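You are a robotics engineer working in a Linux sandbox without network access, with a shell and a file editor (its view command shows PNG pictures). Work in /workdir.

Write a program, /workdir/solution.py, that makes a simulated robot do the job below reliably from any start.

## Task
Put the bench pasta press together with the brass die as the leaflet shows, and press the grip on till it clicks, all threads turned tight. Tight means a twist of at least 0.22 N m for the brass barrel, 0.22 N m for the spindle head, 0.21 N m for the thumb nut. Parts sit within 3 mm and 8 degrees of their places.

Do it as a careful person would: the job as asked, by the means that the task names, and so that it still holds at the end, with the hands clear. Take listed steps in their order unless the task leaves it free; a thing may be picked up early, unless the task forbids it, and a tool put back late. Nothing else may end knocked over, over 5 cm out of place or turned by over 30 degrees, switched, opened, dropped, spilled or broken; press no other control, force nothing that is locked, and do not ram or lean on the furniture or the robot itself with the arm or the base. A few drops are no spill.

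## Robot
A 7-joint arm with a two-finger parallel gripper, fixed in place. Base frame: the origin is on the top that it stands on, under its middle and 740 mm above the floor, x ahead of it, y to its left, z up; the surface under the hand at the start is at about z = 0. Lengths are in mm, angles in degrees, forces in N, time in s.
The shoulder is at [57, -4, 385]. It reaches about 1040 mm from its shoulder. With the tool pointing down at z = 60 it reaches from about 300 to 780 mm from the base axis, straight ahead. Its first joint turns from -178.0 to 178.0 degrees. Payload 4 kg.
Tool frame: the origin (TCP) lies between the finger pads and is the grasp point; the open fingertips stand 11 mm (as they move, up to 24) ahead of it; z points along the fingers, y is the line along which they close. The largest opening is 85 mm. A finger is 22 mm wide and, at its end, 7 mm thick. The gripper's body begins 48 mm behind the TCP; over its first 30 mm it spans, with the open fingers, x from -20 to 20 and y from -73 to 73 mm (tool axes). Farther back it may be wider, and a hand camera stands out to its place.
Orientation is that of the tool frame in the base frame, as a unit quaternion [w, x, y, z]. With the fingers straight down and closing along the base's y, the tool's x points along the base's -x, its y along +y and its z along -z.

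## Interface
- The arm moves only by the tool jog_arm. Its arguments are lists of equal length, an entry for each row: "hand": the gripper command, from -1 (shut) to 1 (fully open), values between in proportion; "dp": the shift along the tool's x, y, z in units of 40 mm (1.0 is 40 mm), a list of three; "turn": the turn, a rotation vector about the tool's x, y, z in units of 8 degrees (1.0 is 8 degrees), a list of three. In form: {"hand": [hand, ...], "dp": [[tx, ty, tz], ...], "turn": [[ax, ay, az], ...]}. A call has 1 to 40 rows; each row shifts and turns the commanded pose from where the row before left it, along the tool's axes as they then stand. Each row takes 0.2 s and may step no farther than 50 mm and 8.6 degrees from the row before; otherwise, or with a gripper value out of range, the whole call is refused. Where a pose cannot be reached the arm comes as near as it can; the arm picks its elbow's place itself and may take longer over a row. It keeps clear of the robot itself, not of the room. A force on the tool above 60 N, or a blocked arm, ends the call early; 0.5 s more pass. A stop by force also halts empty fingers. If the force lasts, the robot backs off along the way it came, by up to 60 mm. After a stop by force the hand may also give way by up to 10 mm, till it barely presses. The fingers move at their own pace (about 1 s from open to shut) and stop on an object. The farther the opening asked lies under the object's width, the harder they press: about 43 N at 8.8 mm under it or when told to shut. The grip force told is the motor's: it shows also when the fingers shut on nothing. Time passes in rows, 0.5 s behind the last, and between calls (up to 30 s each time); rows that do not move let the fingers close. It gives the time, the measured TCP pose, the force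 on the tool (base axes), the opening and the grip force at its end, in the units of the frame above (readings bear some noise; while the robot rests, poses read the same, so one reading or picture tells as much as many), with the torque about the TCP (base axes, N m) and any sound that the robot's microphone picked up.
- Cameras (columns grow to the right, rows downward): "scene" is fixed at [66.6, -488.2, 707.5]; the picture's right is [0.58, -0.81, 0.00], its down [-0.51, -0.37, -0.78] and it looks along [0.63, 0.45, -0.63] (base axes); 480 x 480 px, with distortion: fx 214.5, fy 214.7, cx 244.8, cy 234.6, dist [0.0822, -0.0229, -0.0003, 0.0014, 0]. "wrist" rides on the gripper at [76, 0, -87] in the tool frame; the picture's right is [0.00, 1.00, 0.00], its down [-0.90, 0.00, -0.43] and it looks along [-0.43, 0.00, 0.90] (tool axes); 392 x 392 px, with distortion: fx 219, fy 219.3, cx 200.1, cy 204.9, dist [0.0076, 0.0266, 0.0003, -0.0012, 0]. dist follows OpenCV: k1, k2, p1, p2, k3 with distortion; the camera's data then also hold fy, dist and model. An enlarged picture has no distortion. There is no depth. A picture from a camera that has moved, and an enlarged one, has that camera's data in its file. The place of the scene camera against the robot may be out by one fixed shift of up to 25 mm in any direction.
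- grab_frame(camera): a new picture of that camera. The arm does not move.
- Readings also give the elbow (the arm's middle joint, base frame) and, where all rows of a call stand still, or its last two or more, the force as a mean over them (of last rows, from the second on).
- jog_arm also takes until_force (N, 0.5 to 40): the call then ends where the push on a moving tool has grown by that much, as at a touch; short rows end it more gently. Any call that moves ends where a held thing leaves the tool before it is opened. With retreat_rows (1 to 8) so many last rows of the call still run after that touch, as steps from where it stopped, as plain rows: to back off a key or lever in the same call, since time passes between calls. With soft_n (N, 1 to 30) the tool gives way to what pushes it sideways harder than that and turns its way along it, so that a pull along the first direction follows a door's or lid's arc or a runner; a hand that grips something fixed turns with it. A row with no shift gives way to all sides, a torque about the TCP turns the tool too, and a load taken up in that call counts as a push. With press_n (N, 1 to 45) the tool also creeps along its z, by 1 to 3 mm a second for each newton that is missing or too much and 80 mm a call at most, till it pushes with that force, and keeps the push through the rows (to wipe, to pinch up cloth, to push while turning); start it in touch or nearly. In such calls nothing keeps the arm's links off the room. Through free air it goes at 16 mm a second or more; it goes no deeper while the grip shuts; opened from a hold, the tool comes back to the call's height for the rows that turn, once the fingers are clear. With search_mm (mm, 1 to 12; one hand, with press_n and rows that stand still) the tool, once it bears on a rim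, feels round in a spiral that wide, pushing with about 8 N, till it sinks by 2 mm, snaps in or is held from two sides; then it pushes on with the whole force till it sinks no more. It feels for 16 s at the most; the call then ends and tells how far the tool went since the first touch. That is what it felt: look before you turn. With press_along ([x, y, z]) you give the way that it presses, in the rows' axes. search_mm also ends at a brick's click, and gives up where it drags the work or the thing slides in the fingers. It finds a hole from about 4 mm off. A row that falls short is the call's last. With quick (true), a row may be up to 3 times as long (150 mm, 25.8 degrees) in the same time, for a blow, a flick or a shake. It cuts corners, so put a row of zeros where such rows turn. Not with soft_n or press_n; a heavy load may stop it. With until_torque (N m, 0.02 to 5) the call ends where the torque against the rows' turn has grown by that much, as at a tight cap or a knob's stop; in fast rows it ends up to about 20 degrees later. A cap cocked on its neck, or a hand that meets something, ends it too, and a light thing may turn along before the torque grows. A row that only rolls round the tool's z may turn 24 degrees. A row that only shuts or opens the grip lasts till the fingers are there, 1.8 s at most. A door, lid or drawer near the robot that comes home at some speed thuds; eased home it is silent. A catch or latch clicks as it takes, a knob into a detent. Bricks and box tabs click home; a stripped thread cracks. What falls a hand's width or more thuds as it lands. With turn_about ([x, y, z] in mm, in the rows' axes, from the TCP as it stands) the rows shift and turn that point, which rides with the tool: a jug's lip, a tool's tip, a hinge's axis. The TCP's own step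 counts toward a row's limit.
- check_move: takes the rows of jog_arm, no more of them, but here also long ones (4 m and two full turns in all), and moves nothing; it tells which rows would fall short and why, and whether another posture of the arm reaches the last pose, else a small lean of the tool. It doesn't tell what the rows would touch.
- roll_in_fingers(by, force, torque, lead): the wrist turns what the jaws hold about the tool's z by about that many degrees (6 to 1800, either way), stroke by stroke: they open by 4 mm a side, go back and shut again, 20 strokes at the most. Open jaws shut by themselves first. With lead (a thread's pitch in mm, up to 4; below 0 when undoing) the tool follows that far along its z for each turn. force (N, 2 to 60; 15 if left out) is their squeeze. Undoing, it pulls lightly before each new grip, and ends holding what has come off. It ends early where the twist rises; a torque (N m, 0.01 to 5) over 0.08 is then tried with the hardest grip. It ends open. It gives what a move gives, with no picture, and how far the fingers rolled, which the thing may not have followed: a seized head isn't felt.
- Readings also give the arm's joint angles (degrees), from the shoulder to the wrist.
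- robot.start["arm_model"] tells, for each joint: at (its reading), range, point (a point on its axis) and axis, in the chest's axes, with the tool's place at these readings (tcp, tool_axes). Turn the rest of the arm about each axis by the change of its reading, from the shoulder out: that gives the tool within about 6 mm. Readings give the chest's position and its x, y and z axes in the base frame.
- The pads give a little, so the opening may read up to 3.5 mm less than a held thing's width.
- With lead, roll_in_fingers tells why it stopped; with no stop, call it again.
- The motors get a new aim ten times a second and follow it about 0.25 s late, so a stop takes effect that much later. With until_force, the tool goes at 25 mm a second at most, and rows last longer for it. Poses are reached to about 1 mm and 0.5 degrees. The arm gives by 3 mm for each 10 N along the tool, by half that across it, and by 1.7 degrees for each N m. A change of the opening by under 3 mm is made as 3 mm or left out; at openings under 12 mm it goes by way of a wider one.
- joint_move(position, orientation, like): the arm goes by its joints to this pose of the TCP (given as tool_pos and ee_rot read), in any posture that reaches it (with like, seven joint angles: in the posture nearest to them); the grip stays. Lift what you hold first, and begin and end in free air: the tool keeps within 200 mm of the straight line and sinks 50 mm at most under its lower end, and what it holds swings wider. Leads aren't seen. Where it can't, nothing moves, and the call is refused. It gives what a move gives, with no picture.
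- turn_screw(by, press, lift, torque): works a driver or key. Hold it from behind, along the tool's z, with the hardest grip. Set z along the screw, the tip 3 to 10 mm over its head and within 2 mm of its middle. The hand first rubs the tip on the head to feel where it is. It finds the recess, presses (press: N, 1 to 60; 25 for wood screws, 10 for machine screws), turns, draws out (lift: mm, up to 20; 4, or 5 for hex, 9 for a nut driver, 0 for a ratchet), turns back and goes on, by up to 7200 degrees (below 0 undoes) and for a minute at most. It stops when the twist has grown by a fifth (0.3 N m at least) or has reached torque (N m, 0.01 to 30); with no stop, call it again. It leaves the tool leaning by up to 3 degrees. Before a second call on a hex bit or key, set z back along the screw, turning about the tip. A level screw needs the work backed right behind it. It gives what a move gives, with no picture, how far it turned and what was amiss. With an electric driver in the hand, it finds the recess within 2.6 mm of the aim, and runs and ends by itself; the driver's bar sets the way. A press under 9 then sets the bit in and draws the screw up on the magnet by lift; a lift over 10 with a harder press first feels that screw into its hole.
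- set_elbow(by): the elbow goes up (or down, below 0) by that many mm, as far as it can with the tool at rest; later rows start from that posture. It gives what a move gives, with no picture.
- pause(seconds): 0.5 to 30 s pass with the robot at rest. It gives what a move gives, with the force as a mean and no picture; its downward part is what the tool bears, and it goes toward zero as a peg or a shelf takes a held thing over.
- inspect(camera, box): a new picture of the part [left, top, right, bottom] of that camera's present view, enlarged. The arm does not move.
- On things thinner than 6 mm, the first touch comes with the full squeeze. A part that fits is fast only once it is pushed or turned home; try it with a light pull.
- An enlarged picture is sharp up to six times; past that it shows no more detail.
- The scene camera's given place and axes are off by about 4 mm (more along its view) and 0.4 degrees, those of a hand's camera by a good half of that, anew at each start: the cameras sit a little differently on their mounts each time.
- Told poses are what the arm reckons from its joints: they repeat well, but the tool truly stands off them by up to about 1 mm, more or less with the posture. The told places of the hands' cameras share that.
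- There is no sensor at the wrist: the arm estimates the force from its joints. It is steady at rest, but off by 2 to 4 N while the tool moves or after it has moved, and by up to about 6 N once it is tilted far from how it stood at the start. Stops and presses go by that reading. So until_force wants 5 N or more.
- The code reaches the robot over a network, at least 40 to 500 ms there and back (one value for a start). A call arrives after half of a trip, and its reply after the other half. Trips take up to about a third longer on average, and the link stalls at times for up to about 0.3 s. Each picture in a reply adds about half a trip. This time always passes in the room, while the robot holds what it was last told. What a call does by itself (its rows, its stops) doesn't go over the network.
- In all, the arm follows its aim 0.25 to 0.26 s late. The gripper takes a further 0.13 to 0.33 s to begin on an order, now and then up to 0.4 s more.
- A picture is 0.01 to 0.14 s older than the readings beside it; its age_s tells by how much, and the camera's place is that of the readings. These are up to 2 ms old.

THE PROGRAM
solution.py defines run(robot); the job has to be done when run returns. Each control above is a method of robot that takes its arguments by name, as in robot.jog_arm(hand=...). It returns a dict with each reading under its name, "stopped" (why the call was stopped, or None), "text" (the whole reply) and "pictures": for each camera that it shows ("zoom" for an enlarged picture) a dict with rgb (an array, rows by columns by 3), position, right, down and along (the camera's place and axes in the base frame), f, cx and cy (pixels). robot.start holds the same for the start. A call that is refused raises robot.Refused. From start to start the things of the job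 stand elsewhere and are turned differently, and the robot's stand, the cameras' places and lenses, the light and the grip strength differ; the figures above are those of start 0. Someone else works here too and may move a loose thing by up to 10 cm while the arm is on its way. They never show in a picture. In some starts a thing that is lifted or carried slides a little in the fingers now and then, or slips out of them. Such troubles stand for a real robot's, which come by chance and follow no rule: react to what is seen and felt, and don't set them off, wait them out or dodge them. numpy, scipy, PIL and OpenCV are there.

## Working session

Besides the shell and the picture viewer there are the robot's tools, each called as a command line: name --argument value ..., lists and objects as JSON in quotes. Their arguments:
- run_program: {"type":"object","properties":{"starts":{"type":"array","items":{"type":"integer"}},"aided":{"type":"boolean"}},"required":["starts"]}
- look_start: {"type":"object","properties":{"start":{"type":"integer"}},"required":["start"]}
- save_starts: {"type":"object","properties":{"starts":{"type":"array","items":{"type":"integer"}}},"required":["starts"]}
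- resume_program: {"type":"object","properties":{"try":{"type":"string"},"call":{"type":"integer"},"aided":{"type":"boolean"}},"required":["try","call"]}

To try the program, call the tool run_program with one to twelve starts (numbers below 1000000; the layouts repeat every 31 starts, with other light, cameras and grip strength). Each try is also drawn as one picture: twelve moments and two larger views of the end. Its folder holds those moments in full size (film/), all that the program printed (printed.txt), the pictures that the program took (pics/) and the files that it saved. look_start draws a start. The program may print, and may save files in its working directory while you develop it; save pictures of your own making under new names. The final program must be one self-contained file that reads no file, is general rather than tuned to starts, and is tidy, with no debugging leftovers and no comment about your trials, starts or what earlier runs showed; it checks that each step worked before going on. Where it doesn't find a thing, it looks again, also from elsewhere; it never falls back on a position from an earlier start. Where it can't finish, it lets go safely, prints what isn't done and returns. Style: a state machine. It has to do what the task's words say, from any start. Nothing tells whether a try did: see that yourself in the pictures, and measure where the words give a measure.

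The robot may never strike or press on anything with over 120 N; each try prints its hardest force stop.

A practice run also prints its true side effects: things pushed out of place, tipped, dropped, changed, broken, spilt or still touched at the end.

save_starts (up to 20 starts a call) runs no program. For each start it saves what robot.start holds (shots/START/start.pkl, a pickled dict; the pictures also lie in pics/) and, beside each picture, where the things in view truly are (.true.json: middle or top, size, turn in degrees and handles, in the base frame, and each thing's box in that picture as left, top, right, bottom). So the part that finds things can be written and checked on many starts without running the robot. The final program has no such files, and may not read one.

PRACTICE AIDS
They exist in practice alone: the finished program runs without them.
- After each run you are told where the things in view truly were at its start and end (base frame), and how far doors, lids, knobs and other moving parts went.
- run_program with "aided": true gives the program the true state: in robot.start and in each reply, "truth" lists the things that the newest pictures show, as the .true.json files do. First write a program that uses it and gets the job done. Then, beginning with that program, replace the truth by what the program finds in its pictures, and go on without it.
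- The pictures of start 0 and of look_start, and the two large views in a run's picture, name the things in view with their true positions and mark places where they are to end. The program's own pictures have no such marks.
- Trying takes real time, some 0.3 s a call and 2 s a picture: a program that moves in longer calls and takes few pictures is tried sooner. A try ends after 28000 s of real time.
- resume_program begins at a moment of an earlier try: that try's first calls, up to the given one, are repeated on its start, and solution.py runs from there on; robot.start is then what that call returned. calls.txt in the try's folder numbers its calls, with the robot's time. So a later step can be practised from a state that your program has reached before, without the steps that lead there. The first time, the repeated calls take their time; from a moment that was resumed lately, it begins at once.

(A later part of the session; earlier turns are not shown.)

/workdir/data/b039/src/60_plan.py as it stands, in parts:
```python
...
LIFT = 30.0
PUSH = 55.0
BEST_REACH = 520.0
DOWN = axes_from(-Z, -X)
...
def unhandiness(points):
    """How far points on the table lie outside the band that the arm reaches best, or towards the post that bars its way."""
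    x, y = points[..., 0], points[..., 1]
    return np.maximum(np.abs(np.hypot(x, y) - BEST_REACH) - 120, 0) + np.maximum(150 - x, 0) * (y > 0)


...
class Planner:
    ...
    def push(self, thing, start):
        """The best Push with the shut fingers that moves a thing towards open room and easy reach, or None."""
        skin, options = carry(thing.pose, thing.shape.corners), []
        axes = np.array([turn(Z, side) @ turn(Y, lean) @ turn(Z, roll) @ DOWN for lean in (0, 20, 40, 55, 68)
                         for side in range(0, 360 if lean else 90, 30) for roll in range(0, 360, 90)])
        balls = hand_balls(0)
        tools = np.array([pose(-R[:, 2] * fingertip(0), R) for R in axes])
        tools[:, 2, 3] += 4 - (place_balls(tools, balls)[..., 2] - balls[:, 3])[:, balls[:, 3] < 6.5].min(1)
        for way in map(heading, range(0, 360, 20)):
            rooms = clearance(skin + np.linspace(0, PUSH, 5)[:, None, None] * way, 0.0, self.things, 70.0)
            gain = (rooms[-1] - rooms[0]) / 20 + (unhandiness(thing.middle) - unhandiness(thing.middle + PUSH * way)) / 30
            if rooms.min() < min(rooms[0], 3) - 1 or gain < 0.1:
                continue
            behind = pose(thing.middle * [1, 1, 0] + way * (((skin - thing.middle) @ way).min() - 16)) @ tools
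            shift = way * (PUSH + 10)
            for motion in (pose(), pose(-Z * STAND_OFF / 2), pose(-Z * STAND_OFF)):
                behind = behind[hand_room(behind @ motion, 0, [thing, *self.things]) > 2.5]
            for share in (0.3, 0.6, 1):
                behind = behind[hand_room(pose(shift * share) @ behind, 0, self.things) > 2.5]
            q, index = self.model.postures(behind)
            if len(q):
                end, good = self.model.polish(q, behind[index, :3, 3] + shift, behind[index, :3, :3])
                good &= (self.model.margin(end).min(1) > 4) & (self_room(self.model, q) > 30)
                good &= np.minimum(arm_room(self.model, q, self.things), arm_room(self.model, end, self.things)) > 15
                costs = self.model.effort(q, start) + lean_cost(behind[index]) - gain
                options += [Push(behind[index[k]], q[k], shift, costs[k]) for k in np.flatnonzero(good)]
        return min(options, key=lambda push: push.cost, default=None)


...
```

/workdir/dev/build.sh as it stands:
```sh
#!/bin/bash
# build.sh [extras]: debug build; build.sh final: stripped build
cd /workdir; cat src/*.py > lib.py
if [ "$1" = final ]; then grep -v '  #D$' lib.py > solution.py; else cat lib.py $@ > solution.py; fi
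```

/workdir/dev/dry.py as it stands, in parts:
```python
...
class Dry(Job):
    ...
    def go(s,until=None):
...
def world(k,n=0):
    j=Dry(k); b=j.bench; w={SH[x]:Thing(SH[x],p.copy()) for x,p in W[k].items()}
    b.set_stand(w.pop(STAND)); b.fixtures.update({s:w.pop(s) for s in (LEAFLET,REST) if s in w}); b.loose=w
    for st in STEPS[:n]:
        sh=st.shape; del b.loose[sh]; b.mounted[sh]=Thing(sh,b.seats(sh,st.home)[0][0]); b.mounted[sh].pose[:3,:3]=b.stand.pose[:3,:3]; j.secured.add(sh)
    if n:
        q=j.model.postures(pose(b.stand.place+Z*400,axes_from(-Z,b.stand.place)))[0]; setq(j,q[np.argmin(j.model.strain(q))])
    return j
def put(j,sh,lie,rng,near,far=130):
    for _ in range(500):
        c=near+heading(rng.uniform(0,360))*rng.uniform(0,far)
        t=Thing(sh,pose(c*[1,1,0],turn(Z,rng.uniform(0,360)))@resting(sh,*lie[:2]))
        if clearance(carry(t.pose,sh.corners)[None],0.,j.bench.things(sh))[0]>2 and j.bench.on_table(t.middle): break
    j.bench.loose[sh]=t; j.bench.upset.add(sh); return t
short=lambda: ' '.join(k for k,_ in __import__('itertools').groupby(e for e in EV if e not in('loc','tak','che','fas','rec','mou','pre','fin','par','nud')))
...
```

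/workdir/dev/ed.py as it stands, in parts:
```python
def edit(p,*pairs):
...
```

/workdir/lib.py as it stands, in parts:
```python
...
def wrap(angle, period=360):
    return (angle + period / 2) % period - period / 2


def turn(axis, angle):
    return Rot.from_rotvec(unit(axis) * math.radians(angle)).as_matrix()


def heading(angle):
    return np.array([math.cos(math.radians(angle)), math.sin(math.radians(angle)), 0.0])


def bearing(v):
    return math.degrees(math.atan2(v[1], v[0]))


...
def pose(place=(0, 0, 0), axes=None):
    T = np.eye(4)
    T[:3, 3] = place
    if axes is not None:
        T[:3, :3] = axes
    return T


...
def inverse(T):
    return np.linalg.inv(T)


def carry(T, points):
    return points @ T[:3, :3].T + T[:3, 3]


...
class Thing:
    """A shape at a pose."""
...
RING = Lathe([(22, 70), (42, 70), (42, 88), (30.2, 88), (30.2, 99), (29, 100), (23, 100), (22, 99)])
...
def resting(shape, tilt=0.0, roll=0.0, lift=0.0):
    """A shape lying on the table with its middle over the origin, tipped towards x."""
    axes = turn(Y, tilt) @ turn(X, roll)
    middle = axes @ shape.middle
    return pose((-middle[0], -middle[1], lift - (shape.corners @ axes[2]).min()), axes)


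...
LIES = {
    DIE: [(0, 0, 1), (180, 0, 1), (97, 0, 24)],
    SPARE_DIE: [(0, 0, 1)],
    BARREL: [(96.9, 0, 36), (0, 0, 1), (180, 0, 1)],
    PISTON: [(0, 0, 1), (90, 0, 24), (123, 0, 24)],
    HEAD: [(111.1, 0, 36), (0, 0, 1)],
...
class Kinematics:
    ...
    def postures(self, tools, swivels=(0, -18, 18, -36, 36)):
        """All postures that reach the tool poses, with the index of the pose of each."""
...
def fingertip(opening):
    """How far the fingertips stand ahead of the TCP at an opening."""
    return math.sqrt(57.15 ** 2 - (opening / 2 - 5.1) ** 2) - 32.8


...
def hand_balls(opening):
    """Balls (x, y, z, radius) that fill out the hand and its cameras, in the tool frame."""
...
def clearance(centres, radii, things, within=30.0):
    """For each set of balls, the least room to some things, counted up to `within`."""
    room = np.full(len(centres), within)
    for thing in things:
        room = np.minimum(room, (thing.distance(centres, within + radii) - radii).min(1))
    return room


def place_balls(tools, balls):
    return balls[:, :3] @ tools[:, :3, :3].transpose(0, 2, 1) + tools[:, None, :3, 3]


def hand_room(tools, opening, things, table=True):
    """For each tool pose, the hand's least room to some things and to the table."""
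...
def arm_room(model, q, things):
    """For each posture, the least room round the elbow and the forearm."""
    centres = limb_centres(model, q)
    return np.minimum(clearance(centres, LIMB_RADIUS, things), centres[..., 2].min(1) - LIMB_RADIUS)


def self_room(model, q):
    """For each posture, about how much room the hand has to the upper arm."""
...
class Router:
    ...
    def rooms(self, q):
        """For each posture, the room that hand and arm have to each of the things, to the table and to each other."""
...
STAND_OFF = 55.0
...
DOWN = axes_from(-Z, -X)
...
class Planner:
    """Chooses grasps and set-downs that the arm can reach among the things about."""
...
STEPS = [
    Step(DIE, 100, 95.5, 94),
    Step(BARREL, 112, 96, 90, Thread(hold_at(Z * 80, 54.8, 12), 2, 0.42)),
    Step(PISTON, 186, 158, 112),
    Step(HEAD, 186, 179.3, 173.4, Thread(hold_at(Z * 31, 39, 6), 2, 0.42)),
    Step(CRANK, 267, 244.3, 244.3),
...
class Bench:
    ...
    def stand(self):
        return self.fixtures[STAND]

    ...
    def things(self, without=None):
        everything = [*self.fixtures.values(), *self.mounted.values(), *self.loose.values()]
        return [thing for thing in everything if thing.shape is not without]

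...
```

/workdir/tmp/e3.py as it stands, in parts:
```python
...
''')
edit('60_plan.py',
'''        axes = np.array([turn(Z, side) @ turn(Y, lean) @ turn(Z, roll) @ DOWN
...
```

View /workdir/tmp/m.png

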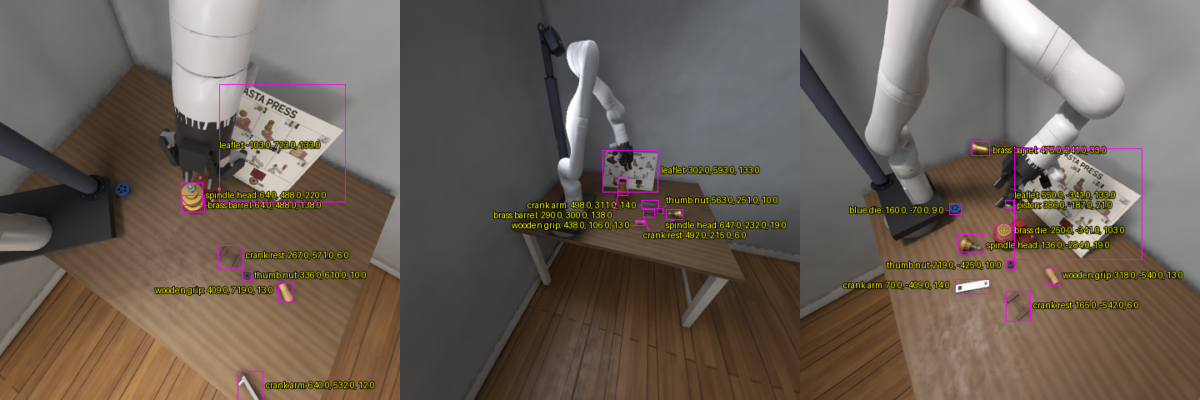

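```bash
cd /workdir
cat dev/dry.py; sed -n 1,60p src/45_space.py; grep -n "^def \|^class \|    def " src/10_shapes.py src/00_head.py
```

```text
"""kinematic dry run with perfect perception"""
import sys; sys.path[:0]=['/workdir/dev']
from off import *
import types, builtins
OK=lambda: Fit(np.eye(4),np.eye(4),1.,1000.)
lib.note=lambda *a:None; lib.checkpoint=lambda *a:None; lib.print=lambda *a:None
lib.refine=lambda t,v,h:(t,OK()); lib.fit=lambda *a,**k:OK(); lib.recognise=lambda *a:None; lib.recognise_rest=lambda *a:None
def mbp(p,*a): return p,OK()
mbp.tries=0; lib.measure_between_pads=mbp; lib.measure_mounted=lambda p,v,h:(p,OK())
EV=[]
def lg(*a):
    if a[0]=='=====': EV.append(a[1][:3].lower())
    if a[0]=='SETBACK': EV.append('!'+str(a[1]))
    if a[0]=='push': EV.append(f'<{a[1] and (a[1][0],a[1][2])}>')
    if a[0]=='plan': EV.append(f'[{a[1][0]}{a[2]}/{a[8]}/{a[10]}]')
lib.log=lg
class Dry(Job):
    def __init__(s,k):
        super().__init__(Fake(pickle.load(open(f'/workdir/shots/{k}/start.pkl','rb')))); a=s.arm; s.calibrated=True; s.PATIENCE=5
        a.picture=lambda *x:types.SimpleNamespace(eye=carry(a.tool,CAMERA_PLACE),n=0)
        def call(control,**k):
            if control=='joint_move':
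                q=np.array(k['like']); r=s.router().rooms(np.linspace(a.joints,q,30)); 
                if r.min()<min(r[0].min(),r[-1].min(),3)-2.5: EV.append(f'!!graze{r.min():.0f}')
                setq(s,q)
            if control=='roll_in_fingers': return 'twist'
            if control=='jog_arm':
                if s.held and k.get('until_force')==18:
                    r=min(s.router().rooms(s.model.polish(a.joints[None],(a.aim@pose(np.array(k['dp'][0])*40*n))[None,:3,3],a.aim[None,:3,:3])[0])[0,1:1+len(s.bench.things())].min() for n in range(1,len(k['dp'])+1))
                    if r<-2.5: EV.append(f'!!lift{r:.0f}')
                T=a.aim; q=a.joints
                for dp,tn in zip(k['dp'],k['turn']):
                    T=T@twist(np.r_[np.array(dp)*40,np.array(tn)*8]); q2,good=s.model.polish(q[None],T[None,:3,3],T[None,:3,:3],5)
                    if not good[0] or s.model.margin(q2).min()<0: EV.append('!!short'); break
                    q=q2[0]
                keep=a.aim; setq(s,q); a.aim=keep
                if arm_room(s.model,q[None],s.bench.things())[0]<0: EV.append('!!arm')
                w=(k['hand'][0]+1)*42.5
                a.reading['opening']=s.held_width if abs(s.held_width-12-w)<.01 or (s.held_width<12 and w==0) else w
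                if k.get('press_n',0)>11: a.heard+='snap'
                if k.get('until_force')==6: return 'touch'
        a.call=call
    def sweep(s,found,*a): found.update({sh:1 for sh in s.bench.loose})
    def sight_square(s,v): pass
    def seek_rest(s,v): pass
    def park(s):
        sh=s.held.shape; r=super().park(); t=s.bench.loose[sh]
        if sh is CRANK and t.axis[2]>.3: s.bench.loose[sh]=Thing(sh,pose(t.middle*[1,1,0],turn(Z,bearing(t.pose[:3,0])))@resting(sh))
        EV.append('>%d'%angle_between(t.axis,Z)); return r
    def go(s,until=None):
        EV.clear(); st=s.next_task()
        while st is not State.DONE:
            if until and until in s.secured: return True
            EV.append(st.name[:3].lower())
            if st is State.GIVE_UP: s.give_up(); return False
            try: st=getattr(s,st.name.lower())()
            except Setback as e: EV.append('!'+str(e)); st=s.detour(State.RECOVER,str(e))
        return True
W=pickle.load(open('/workdir/data/worlds.pkl','rb'))
def world(k,n=0):
    j=Dry(k); b=j.bench; w={SH[x]:Thing(SH[x],p.copy()) for x,p in W[k].items()}
    b.set_stand(w.pop(STAND)); b.fixtures.update({s:w.pop(s) for s in (LEAFLET,REST) if s in w}); b.loose=w
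    for st in STEPS[:n]:
        sh=st.shape; del b.loose[sh]; b.mounted[sh]=Thing(sh,b.seats(sh,st.home)[0][0]); b.mounted[sh].pose[:3,:3]=b.stand.pose[:3,:3]; j.secured.add(sh)
    if n:
        q=j.model.postures(pose(b.stand.place+Z*400,axes_from(-Z,b.stand.place)))[0]; setq(j,q[np.argmin(j.model.strain(q))])
    return j
def put(j,sh,lie,rng,near,far=130):
    for _ in range(500):
        c=near+heading(rng.uniform(0,360))*rng.uniform(0,far)
        t=Thing(sh,pose(c*[1,1,0],turn(Z,rng.uniform(0,360)))@resting(sh,*lie[:2]))
        if clearance(carry(t.pose,sh.corners)[None],0.,j.bench.things(sh))[0]>2 and j.bench.on_table(t.middle): break
    j.bench.loose[sh]=t; j.bench.upset.add(sh); return t
short=lambda: ' '.join(k for k,_ in __import__('itertools').groupby(e for e in EV if e not in('loc','tak','che','fas','rec','mou','pre','fin','par','nud')))
if __name__=='__main__':
    mode,half=sys.argv[1],int(sys.argv[2])
    if mode=='all':
        for k in list(W)[half::2]:
            t=time.time(); j=world(k); ok=j.go(); builtins.print(k,ok,short(),round(time.time()-t),flush=True)
    else:
        rng=np.random.default_rng(half)
        for n,st in enumerate(STEPS):
            if mode!='drop' and mode not in st.shape.name: continue
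            for lie in LIES[st.shape]:
                for rep in range(int(sys.argv[3])):
                    k=list(W)[rng.integers(len(W))]; t0=time.time(); j=world(k,n)
                    t=put(j,st.shape,lie,rng,j.bench.stand.place if rep%2 else j.bench.loose[st.shape].middle)
                    ok=j.go(st.shape); builtins.print(st.shape.name,lie[:2],k,carry(inverse(j.bench.stand.pose),t.middle)[:2].round(),'OK' if ok else 'FAIL',short()[:230],round(time.time()-t0),flush=True)
# ---------------------------------------------------------------- the room that the arm needs

WIDEST = 85.0
PAD_LENGTH = 37.5
PAD_WIDTH = 22.0
LIMB_RADIUS = 55.0
CAMERA_PLACE = np.array([76.0, 0.0, -87.0])


def fingertip(opening):
    """How far the fingertips stand ahead of the TCP at an opening."""
    return math.sqrt(57.15 ** 2 - (opening / 2 - 5.1) ** 2) - 32.8


@cache
def hand_balls(opening):
    """Balls (x, y, z, radius) that fill out the hand and its cameras, in the tool frame."""
    y, tip = opening / 2, fingertip(opening)
    elbow = (57 + opening / 14, -64 - opening / 3.5)
    fourfold = [((x, y + 3.5, tip - 3), (x, y + 3.5, tip - 34), 3.5) for x in (2.7, 8)] + [
        ((2, y + 8, tip - 11), (2, y + 8, tip - 40), 6),
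        ((9, y + 7.6, tip - 43), (9, y + 25, tip - 49), 7),
        ((8, y + 25, tip - 49), (8, *elbow), 7.5),
        ((13, y + 6, tip - 55), (13, 12.7, -80), 7.5),
        ((6, 10, -62), (6, 28, -84), 15)]
    rods = [(np.multiply(a, m), np.multiply(b, m), r) for a, b, r in fourfold
            for m in ((1, 1, 1), (1, -1, 1), (-1, 1, 1), (-1, -1, 1))]
    rods += [((0, 0, -128), (0, 0, -240), 41), ((0, 0, -250), (0, 0, -310), 50),
             ((-25, 0, -112), (25, 0, -112), 16), ((-42, -7, -95), (-42, 7, -95), 16), ((-42, 0, -110), (-42, 0, -112), 19),
             ((78, -10, -99), (78, 10, -99), 21), ((50, 0, -115), (52, 0, -115), 14), ((58, -32, -152), (58, 32, -152), 21)]
    return np.vstack([np.column_stack([np.linspace(a, b, n), np.full(n, r)]) for a, b, r in rods
                      for n in [math.ceil(math.dist(a, b) / max(1.1 * r, 8)) + 1]])


def fingers(tool, opening):
    """The hand as it stands in its own camera's way."""
    y, tip = opening / 2, fingertip(opening)
    knuckle, elbow = np.array([y + 7.6, tip - 47.2]), np.array([57 + opening / 14, -64 - opening / 3.5])
    solids = [Block((-20, -32, -100), (20, 32, -50))]
    for side in (-1, 1):
        solids += [Block((-11, side * y, tip - PAD_LENGTH), (11, side * (y + 7), tip)),
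                   Block((-8, side * (y + 2), tip - 45), (8, side * (y + 14), tip - 6)),
                   Link(knuckle * [side, 1], (side * 12.7, -80), 19.5, 6.5),
                   Link(knuckle * [side, 1], (knuckle + [18, -2]) * [side, 1], 15, 8),
                   Link((knuckle + [18, -2]) * [side, 1], elbow * [side, 1], 15, 8)]
    return Thing(Shape("fingers", "black", *solids), tool)


def clearance(centres, radii, things, within=30.0):
    """For each set of balls, the least room to some things, counted up to `within`."""
    room = np.full(len(centres), within)
    for thing in things:
        room = np.minimum(room, (thing.distance(centres, within + radii) - radii).min(1))
    return room


def place_balls(tools, balls):
    return balls[:, :3] @ tools[:, :3, :3].transpose(0, 2, 1) + tools[:, None, :3, 3]


src/10_shapes.py:3:class Lathe:
src/10_shapes.py:9:    def __init__(self, profile, x=0.0, groove=None):
src/10_shapes.py:18:    def _distance_table(self):
src/10_shapes.py:34:    def distance(self, points):
src/10_shapes.py:42:    def edges(self, eye, spacing):
src/10_shapes.py:70:    def hulls(self):
src/10_shapes.py:77:class Block:
src/10_shapes.py:80:    def __init__(self, low, high, hollow=False):
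src/10_shapes.py:85:    def distance(self, points):
src/10_shapes.py:90:    def edges(self, eye, spacing):
src/10_shapes.py:101:    def hulls(self):
src/10_shapes.py:105:class Link:
src/10_shapes.py:110:    def __init__(self, first, second, half_width, radius):
src/10_shapes.py:114:    def hulls(self):
src/10_shapes.py:118:class Shape:
src/10_shapes.py:121:    def __init__(self, name, colour, *solids):
src/10_shapes.py:129:    def distance(self, points):
src/10_shapes.py:138:class Thing:
src/10_shapes.py:145:    def place(self):
src/10_shapes.py:149:    def axis(self):
src/10_shapes.py:153:    def middle(self):
src/10_shapes.py:156:    def moved(self, motion):
src/10_shapes.py:159:    def distance(self, points, within=0.0):
src/10_shapes.py:168:def in_sight(points, eye, things, step=2.5):
src/10_shapes.py:183:def outline(things, eye, spacing, hiders=()):
src/00_head.py:21:def unit(v):
src/00_head.py:26:def wrap(angle, period=360):
src/00_head.py:30:def turn(axis, angle):
src/00_head.py:34:def heading(angle):
src/00_head.py:38:def bearing(v):
src/00_head.py:42:def angle_between(a, b):
src/00_head.py:46:def axes_from(z, x):
src/00_head.py:53:def pose(place=(0, 0, 0), axes=None):
src/00_head.py:61:def about(point, rotation):
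src/00_head.py:66:def inverse(T):
src/00_head.py:70:def carry(T, points):
src/00_head.py:74:def gap(A, B):
src/00_head.py:80:def twist(x):
src/00_head.py:85:def spread_over(length, spacing):
```

```bash
cd /workdir && sed -n 60,162p src/45_space.py; grep -n "def picture" -A34 src/50_arm.py; cat src/55_debug.py | cut -c1-260; cat dev/ed.py
```

```text
def hand_room(tools, opening, things, table=True):
    """For each tool pose, the hand's least room to some things and to the table."""
    balls = hand_balls(opening)
    centres = place_balls(np.reshape(tools, (-1, 4, 4)), balls)
    room = clearance(centres, balls[:, 3], things)
    leeway = np.where(balls[:, 3] < 6.5, 1.5, -3.0)
    return np.minimum(room, (centres[..., 2] - balls[:, 3] + leeway).min(1)) if table else room


def limb_centres(model, q):
    """For each posture, the centres of balls that fill out the elbow and the forearm."""
    joints = model.forward(q)[2]
    return np.stack([joints[:, a] + s * (joints[:, b] - joints[:, a])
                     for a, b, shares in ((1, 3, (0.5, 0.75)), (3, 5, np.linspace(0, 1, 7))) for s in shares], 1)


def arm_room(model, q, things):
    """For each posture, the least room round the elbow and the forearm."""
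    centres = limb_centres(model, q)
    return np.minimum(clearance(centres, LIMB_RADIUS, things), centres[..., 2].min(1) - LIMB_RADIUS)


def self_room(model, q):
    """For each posture, about how much room the hand has to the upper arm."""
    p, R, joints, _ = model.forward(q)
    centres = p[:, None] + np.array([[0, 0, 20], [0, 0, -100], [55, 0, -110], [0, 0, -220]]) @ R.transpose(0, 2, 1)
    link = joints[:, 3, None] - joints[:, 1, None]
    offset = centres - joints[:, 1, None]
    share = np.clip((offset * link).sum(2) / (link ** 2).sum(2), 0, 1)
    return np.linalg.norm(offset - share[..., None] * link, axis=2).min(1) - 110


class Router:
    """Finds ways through joint space that keep the arm and what it holds off the things about."""

    ROOM = 25.0

    def __init__(self, model, things, opening, held=None):
        self.model, self.things = model, things
        self.balls = hand_balls(opening)
        if held is not None:
            skin = carry(held.pose, held.shape.corners[::3])
            self.balls = np.vstack([self.balls, np.column_stack([skin, np.full(len(skin), 3.0)])])

    def tool_room(self, tools):
        """For each tool pose, the least room round the hand and what it holds."""
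        centres, radii = place_balls(tools, self.balls), self.balls[:, 3]
        return np.minimum(clearance(centres, radii, self.things), (centres[..., 2] - radii).min(1))

    def rooms(self, q):
        """For each posture, the room that hand and arm have to each of the things, to the table and to each other."""
        columns = [np.minimum(self_room(self.model, q), 30)]
        for centres, radii in ((place_balls(self.model.tools(q), self.balls), self.balls[:, 3]),
                               (limb_centres(self.model, q), LIMB_RADIUS)):
            columns += [clearance(centres, radii, [thing]) for thing in self.things]
            columns.append(np.minimum((centres[..., 2] - radii).min(1), 30))
        return np.column_stack(columns)

    def clear(self, a, b):
        """Whether the straight way from a to b is free; next to its ends it may be as tight as they are."""
        q = np.linspace(a, b, int(np.abs(b - a).max() / 2) + 3)
        rooms, marks = self.rooms(q), place_balls(self.model.tools(q), np.array([Z * 0, CAMERA_PLACE]))
        way = np.append(0, np.cumsum(np.linalg.norm(np.diff(marks, axis=0), axis=2).max(1)))[:, None]
        need = np.minimum(rooms[0] + 0.1 * way, rooms[-1] + 0.1 * (way[-1] - way)) - 2
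        return bool(np.all(rooms >= np.minimum(need, self.ROOM)))

    def step_out(self, q, far=60.0):
        """The posture a short way from q that gives the most room and height, with the hand turned alike; or None."""
        p, R = self.model.forward(q[None])[:2]
        ways = np.array([Z, -R[0, :, 2], *(unit(heading(side) + Z * rise) for rise in (2, 0.6, 0) for side in range(0, 360, 45))])
        steps, good = self.model.polish(np.tile(q, (len(ways), 1)), p + far * ways, R, 6)
        good &= (self.model.margin(steps).min(1) > 1) & (np.abs(steps - q).max(1) < 45)
        merits = self.rooms(steps).sum(1) + 25 * ways[:, 2] - 10 * self.model.strain(steps)
        return next((steps[k] for k in np.argsort(-merits) if good[k] and self.clear(q, steps[k])), None)

    def shortened(self, stops):
        """The stops after the first that can't be left out of a free way."""
        kept, at = [], 0
        while at < len(stops) - 1:
            at = next((k for k in range(len(stops) - 1, at + 1, -1) if self.clear(stops[at], stops[k])), at + 1)
            kept.append(stops[at])
        return kept

    def route(self, a, b):
        """The postures to pass on the way from a to b, or None."""
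        if self.clear(a, b):
            return [b]
        outs, ins = [a], [b]
        for _ in range(5):
            for chain, other in ((outs, ins), (ins, outs)):
                step = self.step_out(chain[-1])
                if step is not None:
                    chain.append(step)
                    if self.clear(step, other[-1]):
                        return self.shortened(outs + ins[::-1])
        for shoulder, elbow in ((10, 75), (0, 50)):
            stops = [outs[-1], *(np.array([q[0], shoulder, 0, elbow, *q[4:]]) for q in (outs[-1], ins[-1])), ins[-1]]
            if all(self.clear(p, q) for p, q in zip(stops, stops[1:])):
                return self.shortened(outs + stops[1:3] + ins[::-1])
        return None


171:    def picture(self, point=None, radius=None):
172-        """A view from the hand's camera: all that it sees, or enlarged round a point."""
173-        size = np.array(self.lens["rgb"].shape[1::-1])
174-        middle, half = size / 2, size.min() / 2 - 1
175-        if point is not None:
176-            local = carry(inverse(self.tool @ self.mount), point)
177-            scale = self.lens["f"] / max(local[2], 30)
178-            half = np.clip(radius * scale, size.min() / 12, half)
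179-            middle = np.clip([self.lens["cx"], self.lens["cy"]] + scale * local[:2], half, size - 1 - half)
180-        box = [int(round(v)) for v in (*(middle - half), *(middle + half))]
181-        reply = self.robot.inspect(camera="wrist", box=box)
182-        shot = reply["pictures"]["zoom"]
183-        view = View(shot["rgb"], shot["f"], (shot["cx"] - 0.5, shot["cy"] - 0.5), self.camera_of(shot) @ self.mount_error)
184-        view.blocked = view.cover([fingers(self.tool, self.opening)], border=round(2 + shot["f"] / 150))
185-        COUNT[0]+=1; COUNT[1]+=1; view.n=COUNT[0]; view.tool=self.tool; view.opening=self.opening; view.truth={t['name']:t for t in reply.get('truth',[])}; SEEN.append(view); del SEEN[:-8]  #D
186-        return view
187-
188-
import pickle, os  #D
def note(tag,view,things,result,*more):  #D
    log(tag,view.n,things[-1].shape.name,'score',round(result.score,2),'len',round(result.length),*more)  #D
    os.makedirs('dbg',exist_ok=True)  #D
    im=np.ascontiguousarray((255*(view.rgb[...,::-1]/255.)**.8).astype('u1')); im[view.blocked>0]//=2  #D
    _,px,_=view.trace(things,5/view.scale(things[-1].middle))  #D
    for p in px: cv2.circle(im,tuple(np.round(p*8).astype(int).tolist()),5,(0,255,0),-1,cv2.LINE_AA,3)  #D
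    cv2.putText(im,f'{view.n} {tag} {result.score:.2f}',(3,14),0,.5,(0,255,255),1); cv2.imwrite(f'dbg/{view.n:03d}_{tag}.jpg',im)  #D
    pickle.dump(dict(png=cv2.imencode('.png',view.rgb)[1],focal=view.focal,centre=view.centre,camera=view.camera,blocked=np.packbits(view.blocked),tool=view.tool,opening=view.opening,things=[(t.shape.name,t.pose) for t in things],world=[(t.shape.name,t.pose) f
JOB=[]  #D
def checkpoint(job,state):  #D
    JOB[:]=[job]; os.makedirs('dbg',exist_ok=True); T=lambda d:{k.name:v.pose for k,v in d.items()}; b=job.bench; a=job.arm  #D
    pickle.dump(dict(state=state.name,fixtures=T(b.fixtures),mounted=T(b.mounted),loose=T(b.loose),upset=[s.name for s in b.upset],secured=[s.name for s in job.secured],held=job.held and (job.held.shape.name,job.held.pose),job={k:getattr(job,k) for k in ('held
def edit(p,*pairs):
    p='/workdir/src/'+p; s=open(p).read()
    for a,b in zip(pairs[::2],pairs[1::2]):
        if isinstance(a,tuple):
            i=s.index(a[0]); j=s.index(a[1],i); s=s[:i]+b+s[j:]
        else:
            assert s.count(a)==1,(s.count(a),a); s=s.replace(a,b)
    open(p,'w').write(s)
```

```bash
cd /workdir && nproc && cat > dev/dry_under.py <<'E'
import sys; sys.path[:0]=['/workdir/dev']
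from dry import *
rng=np.random.default_rng(int(sys.argv[1]))
for n,st in enumerate(STEPS):
    if len(sys.argv)>3 and sys.argv[3] not in st.shape.name: continue
    for rep in range(int(sys.argv[2])):
        k=list(W)[rng.integers(len(W))]; t0=time.time(); j=world(k,n); j.PATIENCE=7
        t=put(j,st.shape,LIES[st.shape][0],rng,j.bench.stand.place,40)
        ok=j.go(st.shape); builtins.print(st.shape.name,k,carry(inverse(j.bench.stand.pose),t.middle)[:2].round(),'OK' if ok else 'FAIL',short()[:150],round(time.time()-t0),flush=True)
E
dev/build.sh; (timeout 560 python dev/dry_under.py 0 2 > tmp/u0.txt 2>&1 & timeout 560 python dev/dry_under.py 1 2 > tmp/u1.txt 2>&1; wait); sort tmp/u0.txt tmp/u1.txt
```

```text
2
brass barrel 15 [ 17. -31.] FAIL <(np.float64(3.1), 55)> !the brass barrel can't be reached <(np.float64(3.1), 55)> !the brass barrel can't be reached <(np.float64(3.1), 55)> !the bra 51
brass barrel 25 [ 19. -32.] FAIL <None> !the brass barrel can't be reached <None> !the brass barrel can't be reached <None> !the brass barrel can't be reached <None> !the brass barrel 46
brass barrel 26 [ 25. -21.] OK [M3.1/67/30] !!lift-10 !the brass barrel can't be set down as it is held 26
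brass barrel 7 [ 27. -16.] OK [M4.0/23/80] !!lift-8 7
brass die 14 [-1.  5.] FAIL <None> !the brass die can't be reached <None> !the brass die can't be reached <None> !the brass die can't be reached <None> !the brass die can't be re 87
brass die 19 [ 5. -2.] OK [M3.7/60/60] 7
brass die 20 [-16.   6.] FAIL <None> !the brass die can't be reached <None> !the brass die can't be reached <None> !the brass die can't be reached <None> !the brass die can't be re 82
brass die 25 [-1.  1.] FAIL <None> !the brass die can't be reached <None> !the brass die can't be reached <None> !the brass die can't be reached <None> !the brass die can't be re 87
crank arm 2 [22. -9.] OK <(np.float64(-0.7), 40)> [P4.8/40/40] >0 [M1.8/0/0] 26
crank arm 20 [-14. -29.] OK [P4.7/40/40] >0 [M1.5/0/0] 7
crank arm 25 [-14.   9.] OK [P5.1/40/40] >0 [M1.6/0/0] 7
crank arm 28 [4. 1.] OK [P4.9/40/40] >0 [M1.6/0/0] 6
piston 10 [ 12. -35.] OK [M2.9/50/50] 7
piston 15 [-15.  13.] OK [M4.4/60/60] 8
piston 30 [-6. 12.] FAIL <None> !the piston can't be reached <None> !the piston can't be reached <None> !the piston can't be reached <None> !the piston can't be reached <None> 135
piston 7 [15. -9.] OK [M5.6/70/70] 7
spindle head 1 [-37.  -3.] OK [P2.2/23/130] >111 [M2.0/51/60] 14
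spindle head 17 [ 15. -19.] OK [P3.4/31/140] >111 [M2.1/51/60] 18
spindle head 25 [-15.   2.] OK [P2.1/49/160] >111 [M2.0/51/60] 16
spindle head 6 [-33. -14.] OK [P3.3/50/160] >111 [M2.0/51/60] 13
thumb nut 14 [-33.   6.] OK [M2.8/40/40] 4
thumb nut 15 [-0.  0.] OK [M3.0/60/60] 4
thumb nut 24 [13.  7.] OK [M3.2/60/60] 5
thumb nut 25 [ 5. -4.] OK [M2.8/60/60] 3
wooden grip 13 [-26. -21.] OK [P3.1/64/150] >86 [M1.9/46/40] 8
wooden grip 15 [-29.  17.] OK <(np.float64(-0.4), 55)> [M2.9/36/50] 12
wooden grip 24 [2. 0.] OK [M1.7/56/30] 4
wooden grip 8 [-17. -12.] OK [M2.4/56/30] 4
```

```bash
cd /workdir && python - <<'E'
import sys; sys.path[:0]=['dev']
from ed import edit
edit('60_plan.py',
"""            rooms = clearance(skin + np.linspace(0, PUSH, 5)[:, None, None] * way, 0.0, self.things, 70.0)
            gain = (rooms[-1] - rooms[0]) / 20 + (unhandiness(thing.middle) - unhandiness(thing.middle + PUSH * way)) / 30
""",
"""            rooms = clearance(skin + np.linspace(0, PUSH, 5)[:, None, None] * way, 0.0, self.things, 70.0)
            gain = (rooms[-1] - rooms[0]) / 20 + (headroom(PUSH * way) - headroom(0)) / 10
            gain += (unhandiness(thing.middle) - unhandiness(thing.middle + PUSH * way)) / 30
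""",
"""        balls = hand_balls(0)
        tools = np.array([pose(-R[:, 2] * fingertip(0), R) for R in axes])
""",
"""        headroom = lambda shift: clearance(skin[:, None] + Z * 75 + shift, 0.0, self.things, 50.0).mean()
        balls = hand_balls(0)
        tools = np.array([pose(-R[:, 2] * fingertip(0), R) for R in axes])
""")
E
dev/build.sh; cat > tmp/p.py <<'E'
import sys; sys.path[:0]=['/workdir/dev']
from dry import *
for k,n,xy in ((14,0,(-1,5)),(20,0,(-16,6)),(25,0,(-1,1)),(30,2,(-6,12)),(4,0,(0,0)),(9,0,(0,0))):
    t0=time.time(); j=world(k,n); j.PATIENCE=4; sh=STEPS[n].shape
    j.bench.loose[sh]=Thing(sh,j.bench.stand.pose@pose((*xy,0))@resting(sh))
    ok=j.go(sh); builtins.print(k,sh.name,ok,short()[:200],round(time.time()-t0),flush=True)
E
timeout 560 python tmp/p.py
```

```text
14 brass die False <None> !the brass die can't be reached <None> !the brass die can't be reached <None> !the brass die can't be reached <None> !the brass die can't be reached <None> !the brass die can't be reached giv 47
20 brass die True [M5.8/60/60] 3
25 brass die False <None> !the brass die can't be reached <None> !the brass die can't be reached <None> !the brass die can't be reached <None> !the brass die can't be reached <None> !the brass die can't be reached giv 48
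30 piston False <None> !the piston can't be reached <None> !the piston can't be reached <None> !the piston can't be reached <None> !the piston can't be reached <None> !the piston can't be reached giv 69
4 brass die True [M3.6/60/60] 3
9 brass die True [M4.7/60/60] 3
```

```bash
cd /workdir && cat > tmp/p2.py <<'E'
import sys; sys.path[:0]=['/workdir/dev']
from dry import *
for k,n,xy in ((14,0,(-1,5)),(30,2,(-6,12))):
    j=world(k,n); sh=STEPS[n].shape; S=j.bench.stand
    thing=j.bench.loose[sh]=Thing(sh,S.pose@pose((*xy,0))@resting(sh)); self=Planner(j.model,j.bench.things(sh))
    builtins.print(k,S.place,bearing(S.pose[:3,0]),{t.shape.name:carry(inverse(S.pose),t.middle)[:2].round().tolist() for t in self.things if math.dist(t.middle,S.place)<500})
    skin=carry(thing.pose, thing.shape.corners)
    axes = np.array([turn(Z, side) @ turn(Y, lean) @ turn(Z, roll) @ DOWN for lean in (0, 20, 40, 55, 68) for side in range(0, 360 if lean else 90, 30) for roll in range(0, 360, 90)])
    headroom = lambda shift: clearance(skin[:, None] + Z * 75 + shift, 0.0, self.things, 50.0).mean()
    balls = hand_balls(0)
    tools = np.array([pose(-R[:, 2] * fingertip(0), R) for R in axes])
    tools[:, 2, 3] += 4 - (place_balls(tools, balls)[..., 2] - balls[:, 3])[:, balls[:, 3] < 6.5].min(1)
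    for a in range(0,360,20):
        way=heading(a); rooms = clearance(skin + np.linspace(0, PUSH, 5)[:, None, None] * way, 0.0, self.things, 70.0)
        gain = (rooms[-1] - rooms[0]) / 20 + (headroom(PUSH * way) - headroom(0)) / 10+(unhandiness(thing.middle) - unhandiness(thing.middle + PUSH * way)) / 30
        if rooms.min() < min(rooms[0], 3) - 1 or gain < 0.1: continue
        behind = pose(thing.middle * [1, 1, 0] + way * (((skin - thing.middle) @ way).min() - 16)) @ tools; shift = way * (PUSH + 10); c=[]
        for motion in (pose(), pose(-Z * STAND_OFF / 2), pose(-Z * STAND_OFF)):
            behind = behind[hand_room(behind @ motion, 0, [thing, *self.things]) > 2.5]; c.append(len(behind))
        for share in (0.3, 0.6, 1):
            behind = behind[hand_room(pose(shift * share) @ behind, 0, self.things) > 2.5]; c.append(len(behind))
        q, index = self.model.postures(behind)
        builtins.print(round(wrap(a-bearing(S.pose[:3,0]))),round(gain,1),c,len(q),len(q) and ((self_room(self.model,q)>30).sum(),(arm_room(self.model,q,self.things)>15).sum()))
E
python tmp/p2.py
```

```text
14 [ 62.9 488.1  -0. ] 44.54969051487577 {'stand': [0.0, 41.0], 'leaflet': [46.0, 263.0], 'thumb nut': [279.0, -105.0], 'wooden grip': [407.0, -79.0], 'blue die': [-270.0, -91.0], 'spindle head': [39.0, -34.0], 'crank arm': [90.0, -164.0], 'piston': [-144.0, 101.0], 'brass barrel': [-161.0, -12.0]}
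175 0.5 [12, 12, 12, 2, 1, 0] 0 0
-165 1.5 [21, 21, 21, 5, 1, 0] 0 0
30 [510.  200.3   0. ] 179.56129002327896 {'stand': [0.0, 41.0], 'leaflet': [-14.0, 260.0], 'crank rest': [203.0, -84.0], 'brass die': [0.0, -0.0], 'brass barrel': [0.0, -0.0], 'blue die': [-269.0, -92.0], 'wooden grip': [242.0, -237.0], 'thumb nut': [330.0, -28.0], 'crank arm': [143.0, -177.0], 'spindle head': [-2.0, -86.0]}
-180 2.3 [13, 13, 13, 3, 0, 0] 0 0
-160 2.6 [6, 6, 6, 2, 0, 0] 0 0
-80 0.6 [0, 0, 0, 0, 0, 0] 0 0
-60 1.2 [0, 0, 0, 0, 0, 0] 0 0
-40 1.8 [0, 0, 0, 0, 0, 0] 0 0
-20 1.9 [11, 11, 11, 5, 1, 0] 0 0
0 1.3 [24, 24, 24, 9, 2, 0] 0 0
```

```bash
cd /workdir && grep -n "^import\|^from" src/00_head.py && python - <<'E'
import sys; sys.path[:0]=['dev']
from ed import edit
edit('60_plan.py',
("        for way in map(heading, range(0, 360, 20)):","            for motion in (pose(), pose(-Z * STAND_OFF / 2)"),
"""        for way, far in ((heading(side), far) for side in range(0, 360, 20) for far in PUSHES):
            rooms = clearance(skin + np.linspace(0, far, 5)[:, None, None] * way, 0.0, self.things, 70.0)
            gain = (rooms[-1] - rooms[0]) / 20 + (headroom(far * way) - headroom(0)) / 10
            gain += (unhandiness(thing.middle) - unhandiness(thing.middle + far * way)) / 30
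            if rooms.min() < min(rooms[0], 3) - 1 or gain < 0.1:
                continue
            behind = pose(thing.middle * [1, 1, 0] + way * (((skin - thing.middle) @ way).min() - 16)) @ tools
            shift = way * (far + 10)
""",
"PUSH = 55.0\n","PUSHES = 55.0, 25.0\n")
E
grep -n "PUSH\b" src/*.py; dev/build.sh; timeout 560 python tmp/p.py
```

```text
5:import math
6:from collections import Counter
7:from contextlib import suppress
8:from dataclasses import dataclass, replace
9:from enum import Enum, auto
10:from functools import cache
12:import cv2
13:import numpy as np
14:from scipy.spatial.transform import Rotation as Rot
14 brass die False <None> !the brass die can't be reached <None> !the brass die can't be reached <None> !the brass die can't be reached <None> !the brass die can't be reached <None> !the brass die can't be reached giv 56
20 brass die True [M5.8/60/60] 5
25 brass die False <None> !the brass die can't be reached <None> !the brass die can't be reached <None> !the brass die can't be reached <None> !the brass die can't be reached <None> !the brass die can't be reached giv 60
30 piston False <None> !the piston can't be reached <None> !the piston can't be reached <None> !the piston can't be reached <None> !the piston can't be reached <None> !the piston can't be reached giv 92
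4 brass die True [M3.6/60/60] 3
9 brass die True [M4.7/60/60] 3
```

```bash
cd /workdir && sed -i 's/PUSH \* way/25 * way/g; s/np.linspace(0, PUSH, 5)/np.linspace(0, 25, 5)/; s/(PUSH + 10)/35/' tmp/p2.py && python tmp/p2.py | cut -c1-100
```

```text
14 [ 62.9 488.1  -0. ] 44.54969051487577 {'stand': [0.0, 41.0], 'leaflet': [46.0, 263.0], 'thumb nut
15 0.8 [9, 8, 8, 4, 0, 0] 0 0
30 [510.  200.3   0. ] 179.56129002327896 {'stand': [0.0, 41.0], 'leaflet': [-14.0, 260.0], 'crank r
-180 0.3 [13, 13, 13, 6, 3, 0] 0 0
-160 0.6 [6, 6, 6, 3, 2, 0] 0 0
-140 0.9 [0, 0, 0, 0, 0, 0] 0 0
-120 0.6 [0, 0, 0, 0, 0, 0] 0 0
-100 0.6 [0, 0, 0, 0, 0, 0] 0 0
-80 0.7 [0, 0, 0, 0, 0, 0] 0 0
-60 1.0 [0, 0, 0, 0, 0, 0] 0 0
-40 0.8 [0, 0, 0, 0, 0, 0] 0 0
-20 0.4 [11, 11, 11, 8, 5, 1] 0 0
```

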